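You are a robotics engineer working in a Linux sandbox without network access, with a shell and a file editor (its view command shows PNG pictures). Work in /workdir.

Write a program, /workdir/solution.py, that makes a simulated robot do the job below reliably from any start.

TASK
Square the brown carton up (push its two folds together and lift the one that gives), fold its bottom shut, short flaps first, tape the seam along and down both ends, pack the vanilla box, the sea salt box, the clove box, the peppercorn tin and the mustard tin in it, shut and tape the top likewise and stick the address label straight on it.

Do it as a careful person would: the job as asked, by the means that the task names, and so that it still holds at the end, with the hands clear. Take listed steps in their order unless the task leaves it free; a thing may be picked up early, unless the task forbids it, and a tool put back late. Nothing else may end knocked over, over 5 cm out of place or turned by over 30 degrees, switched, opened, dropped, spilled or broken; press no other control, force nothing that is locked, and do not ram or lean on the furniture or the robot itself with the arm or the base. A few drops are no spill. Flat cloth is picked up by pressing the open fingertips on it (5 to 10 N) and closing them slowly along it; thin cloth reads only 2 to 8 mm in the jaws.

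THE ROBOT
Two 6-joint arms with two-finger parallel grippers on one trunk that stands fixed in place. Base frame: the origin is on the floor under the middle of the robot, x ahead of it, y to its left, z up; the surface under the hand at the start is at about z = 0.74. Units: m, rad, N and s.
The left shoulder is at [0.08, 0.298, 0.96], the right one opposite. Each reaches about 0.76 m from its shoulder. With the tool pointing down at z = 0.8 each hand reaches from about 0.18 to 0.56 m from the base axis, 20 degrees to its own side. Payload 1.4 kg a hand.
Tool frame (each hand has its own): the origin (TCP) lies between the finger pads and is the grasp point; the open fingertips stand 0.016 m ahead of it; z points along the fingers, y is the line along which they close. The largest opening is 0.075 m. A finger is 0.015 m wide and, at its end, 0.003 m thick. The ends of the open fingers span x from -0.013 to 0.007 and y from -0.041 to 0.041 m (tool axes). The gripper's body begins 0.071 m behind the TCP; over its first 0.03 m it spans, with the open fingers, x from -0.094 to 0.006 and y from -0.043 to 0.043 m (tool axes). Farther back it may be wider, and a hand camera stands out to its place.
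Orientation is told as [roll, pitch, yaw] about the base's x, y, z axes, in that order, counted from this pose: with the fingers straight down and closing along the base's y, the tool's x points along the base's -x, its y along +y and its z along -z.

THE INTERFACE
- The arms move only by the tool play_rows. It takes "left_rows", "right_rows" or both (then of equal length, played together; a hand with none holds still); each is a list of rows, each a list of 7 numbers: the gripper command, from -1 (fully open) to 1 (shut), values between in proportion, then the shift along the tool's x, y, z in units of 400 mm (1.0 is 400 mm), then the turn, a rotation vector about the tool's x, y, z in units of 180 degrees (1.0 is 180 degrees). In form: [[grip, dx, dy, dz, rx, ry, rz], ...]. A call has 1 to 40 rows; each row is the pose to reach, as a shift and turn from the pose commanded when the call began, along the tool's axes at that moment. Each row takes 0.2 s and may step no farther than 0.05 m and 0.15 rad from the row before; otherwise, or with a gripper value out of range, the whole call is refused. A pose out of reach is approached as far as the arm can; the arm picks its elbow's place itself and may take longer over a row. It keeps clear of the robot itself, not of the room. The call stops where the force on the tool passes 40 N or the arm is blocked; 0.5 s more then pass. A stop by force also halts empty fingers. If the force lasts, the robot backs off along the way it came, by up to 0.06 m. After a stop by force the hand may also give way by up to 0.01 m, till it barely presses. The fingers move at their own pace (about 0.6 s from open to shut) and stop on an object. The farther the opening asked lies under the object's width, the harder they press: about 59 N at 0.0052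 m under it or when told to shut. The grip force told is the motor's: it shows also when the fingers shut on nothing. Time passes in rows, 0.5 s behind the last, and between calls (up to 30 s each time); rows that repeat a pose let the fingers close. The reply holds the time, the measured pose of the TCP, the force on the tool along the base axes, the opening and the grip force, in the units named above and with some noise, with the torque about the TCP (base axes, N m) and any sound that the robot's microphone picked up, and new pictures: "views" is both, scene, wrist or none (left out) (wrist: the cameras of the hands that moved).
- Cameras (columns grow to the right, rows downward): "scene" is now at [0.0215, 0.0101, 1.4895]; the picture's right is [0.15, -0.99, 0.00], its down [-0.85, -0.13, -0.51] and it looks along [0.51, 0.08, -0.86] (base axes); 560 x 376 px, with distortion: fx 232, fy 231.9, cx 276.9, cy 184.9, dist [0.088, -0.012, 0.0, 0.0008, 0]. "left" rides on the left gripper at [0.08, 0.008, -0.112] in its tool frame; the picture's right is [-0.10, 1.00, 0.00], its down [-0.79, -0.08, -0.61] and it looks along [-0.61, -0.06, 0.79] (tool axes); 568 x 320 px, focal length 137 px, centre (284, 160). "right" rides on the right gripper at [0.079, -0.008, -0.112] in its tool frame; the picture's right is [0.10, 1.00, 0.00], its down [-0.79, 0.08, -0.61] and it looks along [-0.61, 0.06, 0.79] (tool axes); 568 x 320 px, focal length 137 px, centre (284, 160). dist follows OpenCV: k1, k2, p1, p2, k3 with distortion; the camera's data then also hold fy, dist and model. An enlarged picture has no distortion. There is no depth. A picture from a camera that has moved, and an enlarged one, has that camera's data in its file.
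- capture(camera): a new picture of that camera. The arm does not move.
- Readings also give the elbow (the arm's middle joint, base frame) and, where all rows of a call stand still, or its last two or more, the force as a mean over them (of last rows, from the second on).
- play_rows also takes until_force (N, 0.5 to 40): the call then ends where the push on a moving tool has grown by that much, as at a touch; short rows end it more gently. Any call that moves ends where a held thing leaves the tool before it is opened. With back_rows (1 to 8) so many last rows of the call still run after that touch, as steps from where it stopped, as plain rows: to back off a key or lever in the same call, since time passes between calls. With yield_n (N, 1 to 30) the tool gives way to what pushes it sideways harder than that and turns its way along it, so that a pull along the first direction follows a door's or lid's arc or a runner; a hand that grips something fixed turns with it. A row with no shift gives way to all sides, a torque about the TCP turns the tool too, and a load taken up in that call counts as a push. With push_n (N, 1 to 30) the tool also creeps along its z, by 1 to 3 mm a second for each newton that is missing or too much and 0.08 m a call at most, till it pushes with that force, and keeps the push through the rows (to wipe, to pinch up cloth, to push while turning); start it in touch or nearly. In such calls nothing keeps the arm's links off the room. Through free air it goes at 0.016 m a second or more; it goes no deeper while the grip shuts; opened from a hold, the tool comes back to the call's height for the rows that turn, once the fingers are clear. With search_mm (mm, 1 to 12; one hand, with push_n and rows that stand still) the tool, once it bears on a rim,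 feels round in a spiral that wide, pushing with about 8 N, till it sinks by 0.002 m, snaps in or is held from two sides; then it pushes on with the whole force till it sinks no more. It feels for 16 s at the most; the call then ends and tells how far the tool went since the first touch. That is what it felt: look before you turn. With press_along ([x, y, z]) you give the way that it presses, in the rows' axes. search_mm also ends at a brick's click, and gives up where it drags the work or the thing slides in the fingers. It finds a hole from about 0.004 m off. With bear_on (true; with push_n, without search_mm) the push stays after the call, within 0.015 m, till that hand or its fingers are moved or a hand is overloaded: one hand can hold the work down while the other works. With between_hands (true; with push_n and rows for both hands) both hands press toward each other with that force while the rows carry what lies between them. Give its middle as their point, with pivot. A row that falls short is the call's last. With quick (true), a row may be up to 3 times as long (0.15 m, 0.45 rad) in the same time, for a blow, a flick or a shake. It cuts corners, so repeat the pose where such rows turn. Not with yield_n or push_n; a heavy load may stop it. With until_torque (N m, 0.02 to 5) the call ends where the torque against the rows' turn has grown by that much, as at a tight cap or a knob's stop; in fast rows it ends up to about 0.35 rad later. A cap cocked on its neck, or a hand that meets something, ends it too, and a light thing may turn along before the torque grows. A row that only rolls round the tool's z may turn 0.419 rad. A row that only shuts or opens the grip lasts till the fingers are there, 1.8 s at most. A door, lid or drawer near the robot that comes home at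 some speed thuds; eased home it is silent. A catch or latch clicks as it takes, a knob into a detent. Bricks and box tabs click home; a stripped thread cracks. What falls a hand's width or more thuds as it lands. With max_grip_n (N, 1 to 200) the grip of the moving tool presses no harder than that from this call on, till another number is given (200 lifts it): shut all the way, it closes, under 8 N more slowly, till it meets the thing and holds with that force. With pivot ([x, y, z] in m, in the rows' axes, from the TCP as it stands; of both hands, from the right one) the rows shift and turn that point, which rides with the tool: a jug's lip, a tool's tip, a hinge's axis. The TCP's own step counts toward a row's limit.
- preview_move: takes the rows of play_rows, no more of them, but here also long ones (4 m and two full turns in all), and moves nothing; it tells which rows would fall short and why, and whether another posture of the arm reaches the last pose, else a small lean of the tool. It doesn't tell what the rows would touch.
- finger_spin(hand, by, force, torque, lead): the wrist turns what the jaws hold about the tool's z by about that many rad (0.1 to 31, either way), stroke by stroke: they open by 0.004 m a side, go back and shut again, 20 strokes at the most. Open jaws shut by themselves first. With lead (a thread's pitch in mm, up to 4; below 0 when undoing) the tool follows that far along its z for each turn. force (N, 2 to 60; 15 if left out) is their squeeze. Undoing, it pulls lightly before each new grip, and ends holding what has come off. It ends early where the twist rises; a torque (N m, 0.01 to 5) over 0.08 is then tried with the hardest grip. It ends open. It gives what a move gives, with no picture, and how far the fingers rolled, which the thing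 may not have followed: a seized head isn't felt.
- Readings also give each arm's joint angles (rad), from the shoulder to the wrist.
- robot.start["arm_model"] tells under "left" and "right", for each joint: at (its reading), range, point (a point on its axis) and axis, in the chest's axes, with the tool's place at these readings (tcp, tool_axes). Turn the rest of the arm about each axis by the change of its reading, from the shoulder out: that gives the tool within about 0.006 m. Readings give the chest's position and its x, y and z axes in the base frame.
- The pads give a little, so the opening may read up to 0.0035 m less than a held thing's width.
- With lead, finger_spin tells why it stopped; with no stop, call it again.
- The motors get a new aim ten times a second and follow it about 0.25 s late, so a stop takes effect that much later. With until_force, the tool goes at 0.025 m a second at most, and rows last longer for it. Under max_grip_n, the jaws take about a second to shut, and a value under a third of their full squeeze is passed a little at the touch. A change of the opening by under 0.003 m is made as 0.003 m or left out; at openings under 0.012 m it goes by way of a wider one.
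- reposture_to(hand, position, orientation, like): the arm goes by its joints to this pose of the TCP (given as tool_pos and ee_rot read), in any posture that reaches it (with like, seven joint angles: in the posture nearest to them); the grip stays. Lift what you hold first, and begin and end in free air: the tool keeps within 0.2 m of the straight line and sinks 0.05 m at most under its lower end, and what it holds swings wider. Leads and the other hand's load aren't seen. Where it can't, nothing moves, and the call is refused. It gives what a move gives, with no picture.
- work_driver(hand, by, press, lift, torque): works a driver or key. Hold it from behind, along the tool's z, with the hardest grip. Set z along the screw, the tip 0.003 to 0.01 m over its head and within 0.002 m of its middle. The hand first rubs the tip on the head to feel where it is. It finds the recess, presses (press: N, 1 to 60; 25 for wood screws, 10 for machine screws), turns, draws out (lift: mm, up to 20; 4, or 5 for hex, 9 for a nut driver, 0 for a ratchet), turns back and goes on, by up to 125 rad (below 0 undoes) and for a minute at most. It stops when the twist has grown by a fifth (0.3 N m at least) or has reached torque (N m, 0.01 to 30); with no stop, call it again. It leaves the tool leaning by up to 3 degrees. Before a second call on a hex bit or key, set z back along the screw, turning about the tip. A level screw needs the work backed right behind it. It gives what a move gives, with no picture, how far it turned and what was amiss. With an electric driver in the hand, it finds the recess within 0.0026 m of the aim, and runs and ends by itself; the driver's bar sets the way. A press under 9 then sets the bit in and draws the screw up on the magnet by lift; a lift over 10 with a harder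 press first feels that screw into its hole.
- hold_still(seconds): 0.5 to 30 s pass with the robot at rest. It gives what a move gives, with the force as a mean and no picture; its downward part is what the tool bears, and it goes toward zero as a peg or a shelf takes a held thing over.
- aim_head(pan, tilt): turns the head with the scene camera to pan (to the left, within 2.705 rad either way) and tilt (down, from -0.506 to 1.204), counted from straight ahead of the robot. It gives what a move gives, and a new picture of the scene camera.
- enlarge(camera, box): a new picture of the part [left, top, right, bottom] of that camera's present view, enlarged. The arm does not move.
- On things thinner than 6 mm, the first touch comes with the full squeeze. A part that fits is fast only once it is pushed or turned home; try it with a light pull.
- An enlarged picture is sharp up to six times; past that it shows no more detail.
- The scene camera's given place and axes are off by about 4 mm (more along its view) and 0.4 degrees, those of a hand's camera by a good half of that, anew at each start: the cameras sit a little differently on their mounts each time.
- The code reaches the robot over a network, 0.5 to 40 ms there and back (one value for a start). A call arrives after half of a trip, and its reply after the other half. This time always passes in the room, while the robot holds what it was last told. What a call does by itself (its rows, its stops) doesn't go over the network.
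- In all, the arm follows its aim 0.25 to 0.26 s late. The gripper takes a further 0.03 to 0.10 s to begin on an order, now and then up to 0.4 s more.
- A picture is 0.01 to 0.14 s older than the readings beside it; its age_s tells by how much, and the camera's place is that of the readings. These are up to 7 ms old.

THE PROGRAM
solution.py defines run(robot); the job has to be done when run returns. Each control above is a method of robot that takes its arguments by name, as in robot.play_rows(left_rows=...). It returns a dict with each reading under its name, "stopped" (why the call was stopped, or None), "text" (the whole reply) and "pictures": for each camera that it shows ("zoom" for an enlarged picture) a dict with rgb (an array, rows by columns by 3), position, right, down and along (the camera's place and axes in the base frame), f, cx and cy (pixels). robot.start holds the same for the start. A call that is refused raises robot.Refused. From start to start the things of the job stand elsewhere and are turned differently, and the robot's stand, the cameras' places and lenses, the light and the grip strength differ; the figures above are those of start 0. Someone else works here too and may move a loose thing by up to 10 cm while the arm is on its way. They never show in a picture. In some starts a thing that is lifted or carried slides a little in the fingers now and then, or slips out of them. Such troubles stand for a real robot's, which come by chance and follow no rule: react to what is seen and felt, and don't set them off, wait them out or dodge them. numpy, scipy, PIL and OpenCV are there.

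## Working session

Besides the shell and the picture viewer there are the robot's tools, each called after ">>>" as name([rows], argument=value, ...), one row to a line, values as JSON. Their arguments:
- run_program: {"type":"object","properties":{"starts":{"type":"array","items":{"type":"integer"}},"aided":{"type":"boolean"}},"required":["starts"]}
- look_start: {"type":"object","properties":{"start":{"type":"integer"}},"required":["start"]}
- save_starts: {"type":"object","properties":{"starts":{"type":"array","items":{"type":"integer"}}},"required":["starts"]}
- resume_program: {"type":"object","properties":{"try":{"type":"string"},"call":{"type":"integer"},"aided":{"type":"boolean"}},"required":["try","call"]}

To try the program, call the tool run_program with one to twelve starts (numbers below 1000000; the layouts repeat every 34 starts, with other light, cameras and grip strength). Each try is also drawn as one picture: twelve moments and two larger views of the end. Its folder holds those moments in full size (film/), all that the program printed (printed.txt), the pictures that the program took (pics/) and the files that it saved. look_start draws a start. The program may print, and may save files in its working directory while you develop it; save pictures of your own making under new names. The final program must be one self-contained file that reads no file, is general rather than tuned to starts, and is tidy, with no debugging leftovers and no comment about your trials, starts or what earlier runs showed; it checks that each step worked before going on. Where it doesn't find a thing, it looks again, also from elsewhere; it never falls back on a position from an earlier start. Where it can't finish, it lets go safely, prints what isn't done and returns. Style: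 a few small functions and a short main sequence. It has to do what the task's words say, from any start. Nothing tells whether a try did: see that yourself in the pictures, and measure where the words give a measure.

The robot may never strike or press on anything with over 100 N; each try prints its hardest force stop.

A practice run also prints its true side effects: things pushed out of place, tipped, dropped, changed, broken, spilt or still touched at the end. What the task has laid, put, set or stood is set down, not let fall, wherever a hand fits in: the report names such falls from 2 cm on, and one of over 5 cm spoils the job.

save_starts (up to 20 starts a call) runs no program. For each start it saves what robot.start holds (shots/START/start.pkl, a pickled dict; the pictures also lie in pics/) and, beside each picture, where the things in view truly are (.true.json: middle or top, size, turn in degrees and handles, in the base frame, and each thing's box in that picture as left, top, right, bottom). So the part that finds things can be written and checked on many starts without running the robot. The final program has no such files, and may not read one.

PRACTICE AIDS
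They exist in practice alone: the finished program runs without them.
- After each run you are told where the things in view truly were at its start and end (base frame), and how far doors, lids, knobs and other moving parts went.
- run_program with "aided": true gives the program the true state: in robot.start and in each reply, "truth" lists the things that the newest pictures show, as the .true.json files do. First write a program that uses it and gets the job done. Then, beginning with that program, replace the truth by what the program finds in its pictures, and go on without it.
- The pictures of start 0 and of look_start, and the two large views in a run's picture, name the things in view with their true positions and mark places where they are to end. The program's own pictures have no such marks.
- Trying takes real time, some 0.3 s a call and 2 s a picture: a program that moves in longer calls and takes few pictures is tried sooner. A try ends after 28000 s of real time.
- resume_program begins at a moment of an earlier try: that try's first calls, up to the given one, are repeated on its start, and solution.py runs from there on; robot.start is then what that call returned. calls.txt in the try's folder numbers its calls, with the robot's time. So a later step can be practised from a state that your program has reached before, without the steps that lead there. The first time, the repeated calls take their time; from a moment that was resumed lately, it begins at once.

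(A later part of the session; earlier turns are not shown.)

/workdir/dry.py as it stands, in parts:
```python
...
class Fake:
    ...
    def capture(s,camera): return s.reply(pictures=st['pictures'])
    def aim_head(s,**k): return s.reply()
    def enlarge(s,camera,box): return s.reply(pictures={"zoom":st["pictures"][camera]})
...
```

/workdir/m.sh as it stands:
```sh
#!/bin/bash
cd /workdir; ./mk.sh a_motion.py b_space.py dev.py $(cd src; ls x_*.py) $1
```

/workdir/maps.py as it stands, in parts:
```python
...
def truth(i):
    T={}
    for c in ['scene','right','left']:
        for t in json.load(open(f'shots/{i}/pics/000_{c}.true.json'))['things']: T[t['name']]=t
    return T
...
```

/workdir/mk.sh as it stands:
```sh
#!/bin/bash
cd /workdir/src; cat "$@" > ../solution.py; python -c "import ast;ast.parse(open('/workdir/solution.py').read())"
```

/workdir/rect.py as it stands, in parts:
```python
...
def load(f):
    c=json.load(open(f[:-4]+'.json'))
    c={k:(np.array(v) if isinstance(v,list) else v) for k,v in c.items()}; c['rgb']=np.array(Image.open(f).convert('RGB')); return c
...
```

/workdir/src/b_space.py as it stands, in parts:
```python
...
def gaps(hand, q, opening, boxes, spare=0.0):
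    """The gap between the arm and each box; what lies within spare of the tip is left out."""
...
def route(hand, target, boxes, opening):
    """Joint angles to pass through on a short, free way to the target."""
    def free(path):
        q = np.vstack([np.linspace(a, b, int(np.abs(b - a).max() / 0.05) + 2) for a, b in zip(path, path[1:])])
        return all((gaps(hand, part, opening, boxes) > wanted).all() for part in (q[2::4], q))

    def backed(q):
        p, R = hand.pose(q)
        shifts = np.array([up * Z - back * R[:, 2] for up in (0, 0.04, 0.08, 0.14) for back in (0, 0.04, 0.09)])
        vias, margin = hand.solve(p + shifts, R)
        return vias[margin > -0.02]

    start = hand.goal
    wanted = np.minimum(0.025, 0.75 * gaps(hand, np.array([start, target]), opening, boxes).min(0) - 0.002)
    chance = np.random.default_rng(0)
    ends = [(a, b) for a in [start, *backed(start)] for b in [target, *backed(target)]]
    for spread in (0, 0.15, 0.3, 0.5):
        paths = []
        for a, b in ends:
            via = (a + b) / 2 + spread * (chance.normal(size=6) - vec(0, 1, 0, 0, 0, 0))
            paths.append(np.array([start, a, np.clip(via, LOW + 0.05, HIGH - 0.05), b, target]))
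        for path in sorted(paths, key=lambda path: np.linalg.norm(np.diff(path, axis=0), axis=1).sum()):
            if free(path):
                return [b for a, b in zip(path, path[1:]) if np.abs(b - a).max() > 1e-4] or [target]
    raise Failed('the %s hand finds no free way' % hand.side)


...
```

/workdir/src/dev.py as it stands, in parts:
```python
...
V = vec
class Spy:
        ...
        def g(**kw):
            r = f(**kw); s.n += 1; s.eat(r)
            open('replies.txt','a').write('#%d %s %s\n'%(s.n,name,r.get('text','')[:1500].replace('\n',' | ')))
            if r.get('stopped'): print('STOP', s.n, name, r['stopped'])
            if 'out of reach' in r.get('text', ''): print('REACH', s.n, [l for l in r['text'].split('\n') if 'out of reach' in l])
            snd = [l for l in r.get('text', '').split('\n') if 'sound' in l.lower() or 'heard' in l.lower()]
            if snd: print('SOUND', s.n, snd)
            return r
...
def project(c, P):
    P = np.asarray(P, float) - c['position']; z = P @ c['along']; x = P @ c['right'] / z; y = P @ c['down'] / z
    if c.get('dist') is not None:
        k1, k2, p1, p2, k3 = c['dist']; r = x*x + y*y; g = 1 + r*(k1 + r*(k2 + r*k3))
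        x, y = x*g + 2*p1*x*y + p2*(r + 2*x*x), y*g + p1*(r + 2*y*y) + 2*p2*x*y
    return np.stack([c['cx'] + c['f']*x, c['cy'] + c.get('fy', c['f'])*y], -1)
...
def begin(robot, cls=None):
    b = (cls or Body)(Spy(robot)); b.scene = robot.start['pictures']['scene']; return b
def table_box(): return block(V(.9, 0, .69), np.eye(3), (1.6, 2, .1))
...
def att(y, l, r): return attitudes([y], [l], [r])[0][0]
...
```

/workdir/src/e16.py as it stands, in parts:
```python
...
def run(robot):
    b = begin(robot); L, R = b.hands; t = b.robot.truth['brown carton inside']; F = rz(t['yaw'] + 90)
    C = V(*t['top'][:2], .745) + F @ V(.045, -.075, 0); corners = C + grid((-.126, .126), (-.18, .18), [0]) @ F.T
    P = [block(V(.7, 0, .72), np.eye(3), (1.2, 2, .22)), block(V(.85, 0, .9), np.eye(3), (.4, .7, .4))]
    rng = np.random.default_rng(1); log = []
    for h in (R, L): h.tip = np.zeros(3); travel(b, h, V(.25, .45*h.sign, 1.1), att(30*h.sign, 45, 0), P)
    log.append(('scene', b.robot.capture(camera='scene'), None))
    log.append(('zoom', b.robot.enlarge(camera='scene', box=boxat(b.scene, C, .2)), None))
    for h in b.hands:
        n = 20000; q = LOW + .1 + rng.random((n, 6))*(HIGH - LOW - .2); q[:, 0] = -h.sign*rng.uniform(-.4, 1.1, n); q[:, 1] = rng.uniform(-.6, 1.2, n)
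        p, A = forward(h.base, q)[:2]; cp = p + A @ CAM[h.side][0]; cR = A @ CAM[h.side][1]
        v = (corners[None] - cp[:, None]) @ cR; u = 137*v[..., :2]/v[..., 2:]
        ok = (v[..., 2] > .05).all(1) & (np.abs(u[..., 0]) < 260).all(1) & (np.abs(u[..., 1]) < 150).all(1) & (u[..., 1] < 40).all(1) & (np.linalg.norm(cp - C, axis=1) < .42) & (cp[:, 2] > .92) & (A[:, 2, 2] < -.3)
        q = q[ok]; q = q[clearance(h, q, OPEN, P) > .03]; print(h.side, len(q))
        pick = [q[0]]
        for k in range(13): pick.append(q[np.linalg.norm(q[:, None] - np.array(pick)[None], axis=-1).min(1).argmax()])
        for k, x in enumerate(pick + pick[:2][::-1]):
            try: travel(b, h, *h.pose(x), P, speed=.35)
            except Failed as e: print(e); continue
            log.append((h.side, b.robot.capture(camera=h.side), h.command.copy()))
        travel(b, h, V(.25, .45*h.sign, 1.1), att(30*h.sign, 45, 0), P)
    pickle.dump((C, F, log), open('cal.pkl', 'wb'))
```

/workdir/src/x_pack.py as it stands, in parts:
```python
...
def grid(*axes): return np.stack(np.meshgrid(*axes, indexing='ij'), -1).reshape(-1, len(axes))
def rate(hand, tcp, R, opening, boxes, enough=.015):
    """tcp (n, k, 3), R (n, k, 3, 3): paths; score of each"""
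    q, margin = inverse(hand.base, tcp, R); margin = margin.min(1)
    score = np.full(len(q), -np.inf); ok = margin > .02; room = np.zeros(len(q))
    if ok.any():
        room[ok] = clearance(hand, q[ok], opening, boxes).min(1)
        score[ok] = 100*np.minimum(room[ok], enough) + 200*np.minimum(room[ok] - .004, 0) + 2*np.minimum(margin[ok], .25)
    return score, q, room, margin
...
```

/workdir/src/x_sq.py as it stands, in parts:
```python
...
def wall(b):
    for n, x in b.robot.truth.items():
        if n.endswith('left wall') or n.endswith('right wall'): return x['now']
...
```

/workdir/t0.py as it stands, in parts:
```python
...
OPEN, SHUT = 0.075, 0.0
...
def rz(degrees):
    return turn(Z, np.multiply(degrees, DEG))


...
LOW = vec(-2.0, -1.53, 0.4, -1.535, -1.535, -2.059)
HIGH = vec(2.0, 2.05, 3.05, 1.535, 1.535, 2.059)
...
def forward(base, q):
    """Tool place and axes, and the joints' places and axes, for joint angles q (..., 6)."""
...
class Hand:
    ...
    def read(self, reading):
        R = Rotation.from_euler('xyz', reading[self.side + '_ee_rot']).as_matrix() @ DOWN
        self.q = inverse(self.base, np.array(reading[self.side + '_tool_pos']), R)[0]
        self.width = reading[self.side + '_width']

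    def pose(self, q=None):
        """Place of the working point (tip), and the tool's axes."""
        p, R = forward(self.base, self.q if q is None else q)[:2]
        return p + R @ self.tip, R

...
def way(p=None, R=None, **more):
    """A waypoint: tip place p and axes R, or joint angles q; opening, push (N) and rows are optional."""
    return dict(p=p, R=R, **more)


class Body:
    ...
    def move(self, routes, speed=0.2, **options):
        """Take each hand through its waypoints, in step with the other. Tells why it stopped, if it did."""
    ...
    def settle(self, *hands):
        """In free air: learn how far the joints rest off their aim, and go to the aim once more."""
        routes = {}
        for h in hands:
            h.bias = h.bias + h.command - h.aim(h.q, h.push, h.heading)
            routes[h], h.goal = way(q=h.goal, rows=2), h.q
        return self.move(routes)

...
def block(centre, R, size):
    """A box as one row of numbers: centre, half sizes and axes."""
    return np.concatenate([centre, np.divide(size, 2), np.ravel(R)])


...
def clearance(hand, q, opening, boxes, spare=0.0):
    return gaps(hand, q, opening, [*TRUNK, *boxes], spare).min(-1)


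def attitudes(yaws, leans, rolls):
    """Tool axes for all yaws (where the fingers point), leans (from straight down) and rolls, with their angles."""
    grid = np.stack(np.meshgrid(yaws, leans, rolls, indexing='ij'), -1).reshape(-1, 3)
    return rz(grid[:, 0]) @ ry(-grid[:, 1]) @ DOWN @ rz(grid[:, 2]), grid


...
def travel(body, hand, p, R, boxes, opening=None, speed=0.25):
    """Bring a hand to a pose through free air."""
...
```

View /workdir/pics/a.png

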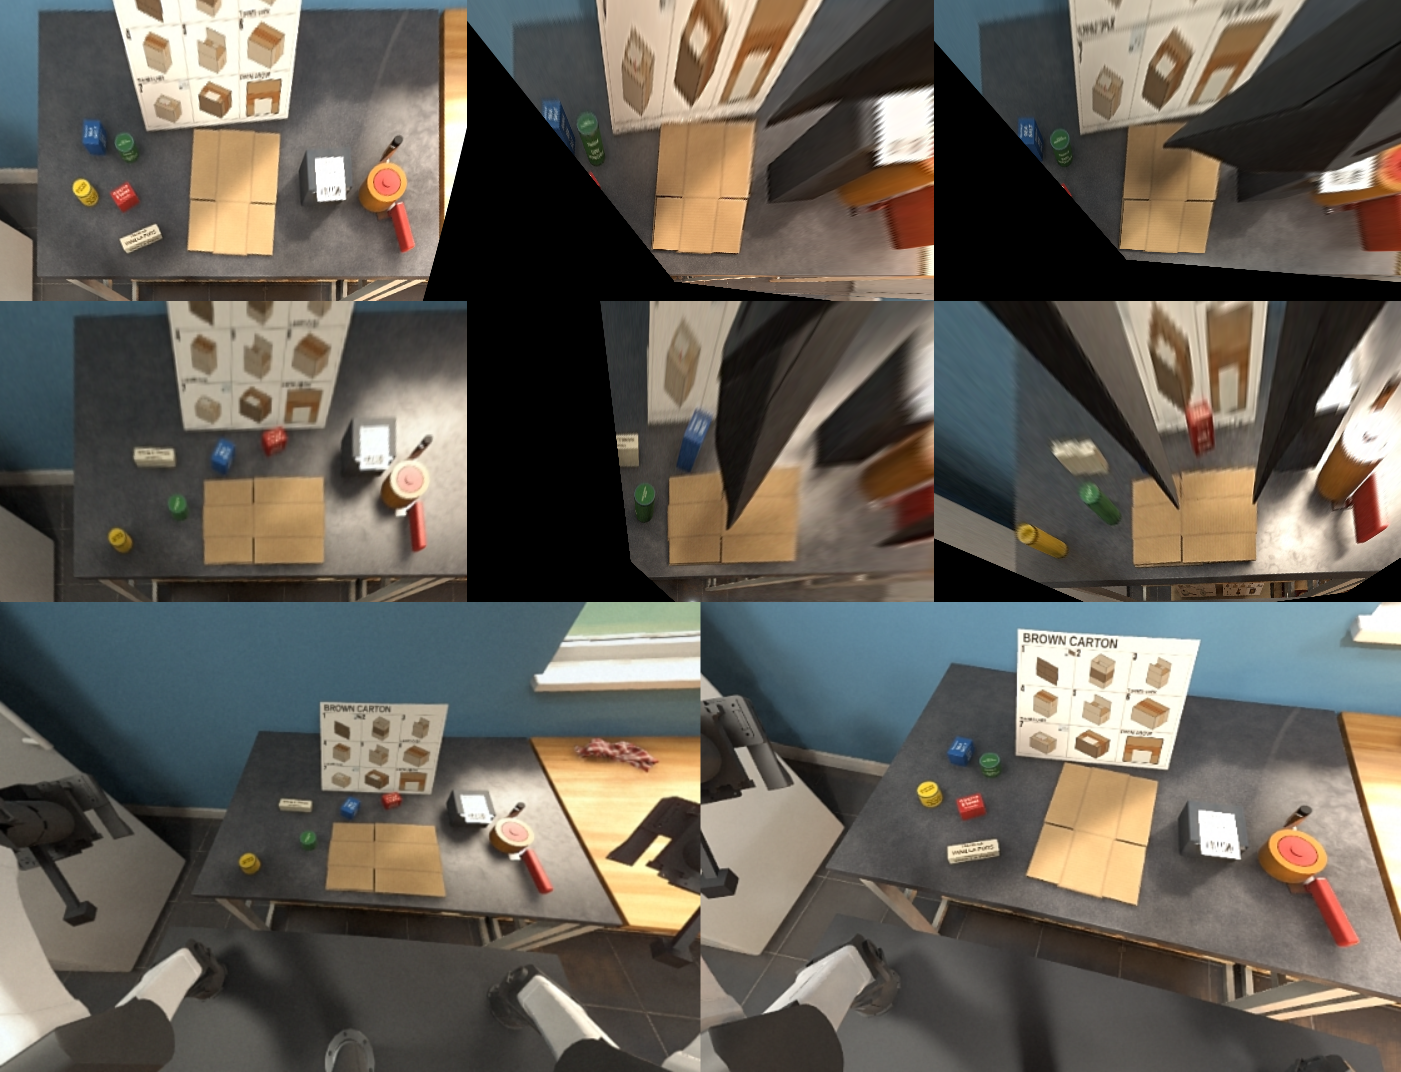

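```bash
cd /workdir
grep -h -o "stopped[^|]*" runs/*/replies.txt | sed 's/[0-9.]\+/N/g' | sort | uniq -c | sort -rn | head; grep -h STOP runs/*/printed.txt | cut -d' ' -f3- | sed 's/[0-9.]\+/N/g'| sort | uniq -c
python - <<'EOF'
import pickle
print(sorted(round(pickle.load(open('shots/%d/start.pkl'%i,'rb'))['pictures']['scene']['f']) for i in range(34)), sorted(round(pickle.load(open('shots/%d/start.pkl'%i,'rb'))['pictures']['left']['f']) for i in range(34)))
EOF
cat > src/e17.py <<'EOF'
CAM = {h: (V(.08, .008*s, -.112), np.array([[-.1*s, 1, 0], [-.79, -.08*s, -.61], [-.61, -.06*s, .79]]).T) for h, s in (('left', 1), ('right', -1))}
def region(c, pts):
    u = project(c, pts); lo, hi = u.min(0), u.max(0); m = (lo + hi)/2; k = max((hi - lo)/V(560, 376))/2*V(560, 376)
    m = np.clip(m, k, V(560, 376) - k); return [int(v) for v in np.r_[np.maximum(m - k, 0), np.minimum(m + k, (560, 376))]]
def run(robot):
    b = begin(robot); L, R = b.hands; t = b.robot.truth['brown carton inside']; F = rz(t['yaw'] + 90)
    C = V(*t['top'][:2], .745) + F @ V(.045, -.075, 0); corners = C + grid((-.126, .126), (-.18, .18), [0]) @ F.T
    P = [block(V(.7, 0, .72), np.eye(3), (1.2, 2, .22)), block(V(.86, 0, .9), np.eye(3), (.4, .7, .4))]
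    rng = np.random.default_rng(1); log = []
    def park(h): h.tip = np.zeros(3); travel(b, h, V(.25, .45*h.sign, 1.1), att(30*h.sign, 45, 0), P, OPEN)
    def keep(tag, r): log.append((tag, {k: r[k] for k in ('pictures', 'truth') if k in r}, [h.q.copy() for h in b.hands])); return r
    for h in (R, L): park(h)
    s = keep('scene', b.robot.aim_head(pan=0, tilt=1.0))['pictures']['scene']
    for tag, pts in (('items', grid((.2, .76), (-.15, .6), [.76])), ('tools', grid((.25, .85), (-.68, -.1), [.76])), ('carton', C + 1.25*(corners - C))):
        keep(tag, b.robot.enlarge(camera='scene', box=region(s, pts)))
    for h in b.hands if FULL else ():
        n = 40000; q = LOW + .1 + rng.random((n, 6))*(HIGH - LOW - .2); q[:, 0] = -h.sign*rng.uniform(-.4, 1.1, n); q[:, 1] = rng.uniform(-.6, 1.2, n)
        p, A = forward(h.base, q)[:2]; cp = p + A @ CAM[h.side][0]; cR = A @ CAM[h.side][1]
        v = (corners[None] - cp[:, None]) @ cR; u = 137*v[..., :2]/v[..., 2:]
        ok = (v[..., 2] > .05).all(1) & (np.abs(u[..., 0]) < 260).all(1) & (np.abs(u[..., 1]) < 145).all(1) & (u[..., 1] < 40).all(1) & (np.linalg.norm(cp - C, axis=1) < .36) & (cp[:, 2] > .92) & (A[:, 2, 2] < -.4) & (np.linalg.norm((cp - C)[:, :2], axis=1) < .2)
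        q = q[ok]; q = q[clearance(h, q, OPEN, P) > .03]
        pick = [q[0]]
        for k in range(5): pick.append(q[np.linalg.norm(q[:, None] - np.array(pick)[None], axis=-1).min(1).argmax()])
        for x in sorted(pick, key=lambda q: q[5]):
            try: travel(b, h, *h.pose(x), P, speed=.3)
            except Failed as e: print(e); continue
            keep(h.side, b.robot.capture(camera=h.side))
        park(h)
    if FULL:
        psi = t['yaw'] + 90; psi1 = psi - np.clip(psi, -30, 30); C1 = C + V(0, .03, 0); force = FORCE
        def at(h, t, z=.007, f=0, **k): return way(C + t*(C1 - C) + rz(psi + t*(psi1 - psi)) @ V(0, .1*h.sign, z), att(-25*h.sign, 22, 0), push=-f*Z, **k)
        for h in b.hands: h.tip = V(0, 0, .016); w = at(h, 0, .05); travel(b, h, w['p'], w['R'], [table_box()], 0)
        b.settle(L, R); b.move({h: [at(h, 0), at(h, 0, f=force, rows=3)] for h in b.hands}, .06); p0 = [h.pose()[0] for h in b.hands]
        b.move({h: [at(h, t, f=force) for t in np.linspace(0, 1, 5)[1:]] for h in b.hands}, .06); p1 = [h.pose()[0] for h in b.hands]
        b.move({h: [at(h, 1), at(h, 1, .05)] for h in b.hands}, .06)
        for h in b.hands: park(h)
        keep('after', b.robot.enlarge(camera='scene', box=region(s, C + 1.25*(corners - C)))); t = b.robot.truth['brown carton inside']; C2 = V(*t['top'][:2], .745) + rz(t['yaw'] + 90) @ V(.045, -.075, 0)
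        ang = lambda p: np.degrees(np.arctan2(-(p[0] - p[1])[0], (p[0] - p[1])[1]))
        print('want %.0f hands %.0f got %.0f' % (psi1 - psi, ang(p1) - ang(p0), t['yaw'] + 90 - psi), ((sum(p1) - sum(p0))*500).round(0)[:2], ((C2 - C)*1e3).round(0)[:2], wall(b))
    pickle.dump((b.robot.start, log), open('data.pkl', 'wb'))
FULL, FORCE = True, 5
EOF
./m.sh e17.py; for i in 1 5 7 14 18; do python dry.py $i 2>&1 | tail -2; done
```

```text
      1 stopped in row N (right hand): the force on the tool passed its limit at N N (the readings are from after the stop); the commanded pose is now the measured one
      1 in row N (left hand): the force on the tool passed its limit at N N (the readings are from after the stop); the commanded pose is now the measured one
      1 in row N (right hand): the arm was blocked (hand on something outside); the commanded pose is now the measured one
      1 play_rows stopped in row N (left hand): the force on the tool passed its limit at N N (the readings are from after the stop); the commanded pose is now the measured one
      1 play_rows stopped in row N (right hand): the force on the tool passed its limit at N N (the readings are from after the stop); the commanded pose is now the measured one
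[201, 204, 206, 206, 210, 214, 215, 217, 217, 220, 222, 223, 223, 225, 226, 231, 232, 238, 238, 239, 240, 241, 241, 249, 251, 255, 258, 260, 263, 265, 270, 278, 284, 284] [137, 137, 137, 137, 137, 137, 137, 137, 137, 137, 137, 137, 137, 137, 137, 137, 137, 137, 137, 137, 137, 137, 137, 137, 137, 137, 137, 137, 137, 137, 137, 137, 137, 137]
    raise Failed('the %s hand finds no free way' % hand.side)
<run_path>.Failed: the left hand finds no free way
    raise Failed('the %s hand cannot reach %s' % (hand.side, np.round(p, 3)))
<run_path>.Failed: the right hand cannot reach [0.625 0.003 0.795]
    raise Failed('the %s hand finds no free way' % hand.side)
<run_path>.Failed: the left hand finds no free way
    raise Failed('the %s hand cannot reach %s' % (hand.side, np.round(p, 3)))
<run_path>.Failed: the left hand cannot reach [ 0.52  -0.08   0.795]
    raise Failed('the %s hand finds no free way' % hand.side)
<run_path>.Failed: the left hand finds no free way
```

```bash
cd /workdir; python - <<'EOF'
s=open('src/e17.py').read()
old=s[s.index("        def at(h, t, z=.007"):s.index("        for h in b.hands: h.tip = V(0, 0, .016); w =")]
new='''        place = lambda h, t, z=.007: C + t*(C1 - C) + rz(psi + t*(psi1 - psi)) @ rz(-psi/2 - psi1/2) @ V(-.03*(C[0] > .42), .095*h.sign, z); A = {}
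        for h in b.hands:
            h.tip = V(0, 0, .016); Rs, g = attitudes(-h.sign*np.arange(0, 91, 15), range(10, 51, 10), [0]); pts = np.array([place(h, t) for t in (0, 1)])
            sc = rate(h, pts[None] - (Rs @ h.tip)[:, None], Rs[:, None], 0, [block(C + .3*Z - .1*h.sign*Y + .015*Y, np.eye(3), (1, .23, .6))], .03)[0] - g[:, 1]/100; A[h] = Rs[sc.argmax()]
        def at(h, t, z=.007, f=0, **k): return way(place(h, t, z), A[h], push=-f*Z, **k)
'''
open('src/e17.py','w').write(s.replace(old,new))
EOF
./m.sh e17.py; for i in 1 2 3 5 7 10 14 18 19 26 27 32; do python dry.py $i 2>&1 | tail -1; done
```

```text
<run_path>.Failed: the left hand finds no free way
<run_path>.Failed: the left hand finds no free way
<run_path>.Failed: the left hand finds no free way
<run_path>.Failed: the left hand finds no free way
<run_path>.Failed: the left hand finds no free way
<run_path>.Failed: the left hand finds no free way
<run_path>.Failed: the left hand finds no free way
<run_path>.Failed: the left hand finds no free way
<run_path>.Failed: the left hand finds no free way
<run_path>.Failed: the left hand finds no free way
<run_path>.Failed: the left hand finds no free way
IndexError: index 0 is out of bounds for axis 0 with size 0
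```

```bash
cd /workdir; python dry.py 2 2>&1 | tail -12 | cut -c1-200; python dry.py 32 2>&1 | tail -5 | cut -c1-200
```

```text
    ~~~~~~~~^^^
  File "/workdir/solution.py", line 883, in run
    for h in b.hands: park(h)
                      ~~~~^^^
  File "/workdir/solution.py", line 853, in park
    def park(h): h.tip = np.zeros(3); travel(b, h, V(.25, .45*h.sign, 1.1), att(30*h.sign, 45, 0), P, OPEN)
                                      ~~~~~~^^^^^^^^^^^^^^^^^^^^^^^^^^^^^^^^^^^^^^^^^^^^^^^^^^^^^^^^^^^^^^^
  File "/workdir/solution.py", line 378, in travel
    path = route(hand, target, list(boxes) + arm_boxes(other) + TRUNK, max(opening, hand.opening))
  File "/workdir/solution.py", line 359, in route
    raise Failed('the %s hand finds no free way' % hand.side)
<run_path>.Failed: the left hand finds no free way
    ~~~~~~~~^^^
  File "/workdir/solution.py", line 865, in run
    pick = [q[0]]
            ~^^^
IndexError: index 0 is out of bounds for axis 0 with size 0
```

```bash
cd /workdir; python - <<'EOF'
s=open('src/b_space.py').read()
s=s.replace("    wanted = np.minimum(0.025, 0.75 * gaps(hand, np.array([start, target]), opening, boxes).min(0) - 0.002)\n","    least = gaps(hand, np.array([start, target]), opening, boxes).min(0)\n    wanted = np.minimum(0.025, least - 0.25 * np.abs(least) - 0.002)\n")
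open('src/b_space.py','w').write(s)
s=open('src/e17.py').read()
s=s.replace("(np.linalg.norm(cp - C, axis=1) < .36)","(np.linalg.norm(cp - C, axis=1) < .42)").replace(" & (np.linalg.norm((cp - C)[:, :2], axis=1) < .2)","").replace("q = q[ok]; q = q[clearance(h, q, OPEN, P) > .03]","q = q[ok][np.argsort(np.linalg.norm((cp[ok] - C)*V(1, 1, .5), axis=1))[:150]]; q = q[clearance(h, q, OPEN, P) > .03]")
open('src/e17.py','w').write(s)
EOF
./m.sh e17.py; for i in 1 2 3 5 7 10 14 18 19 26 27 32; do python dry.py $i 2>&1 | tail -1; done
```

```text
DRY OK t=83
DRY OK t=86
DRY OK t=81
DRY OK t=82
DRY OK t=79
DRY OK t=84
DRY OK t=84
DRY OK t=80
DRY OK t=80
DRY OK t=82
DRY OK t=87
DRY OK t=82
```

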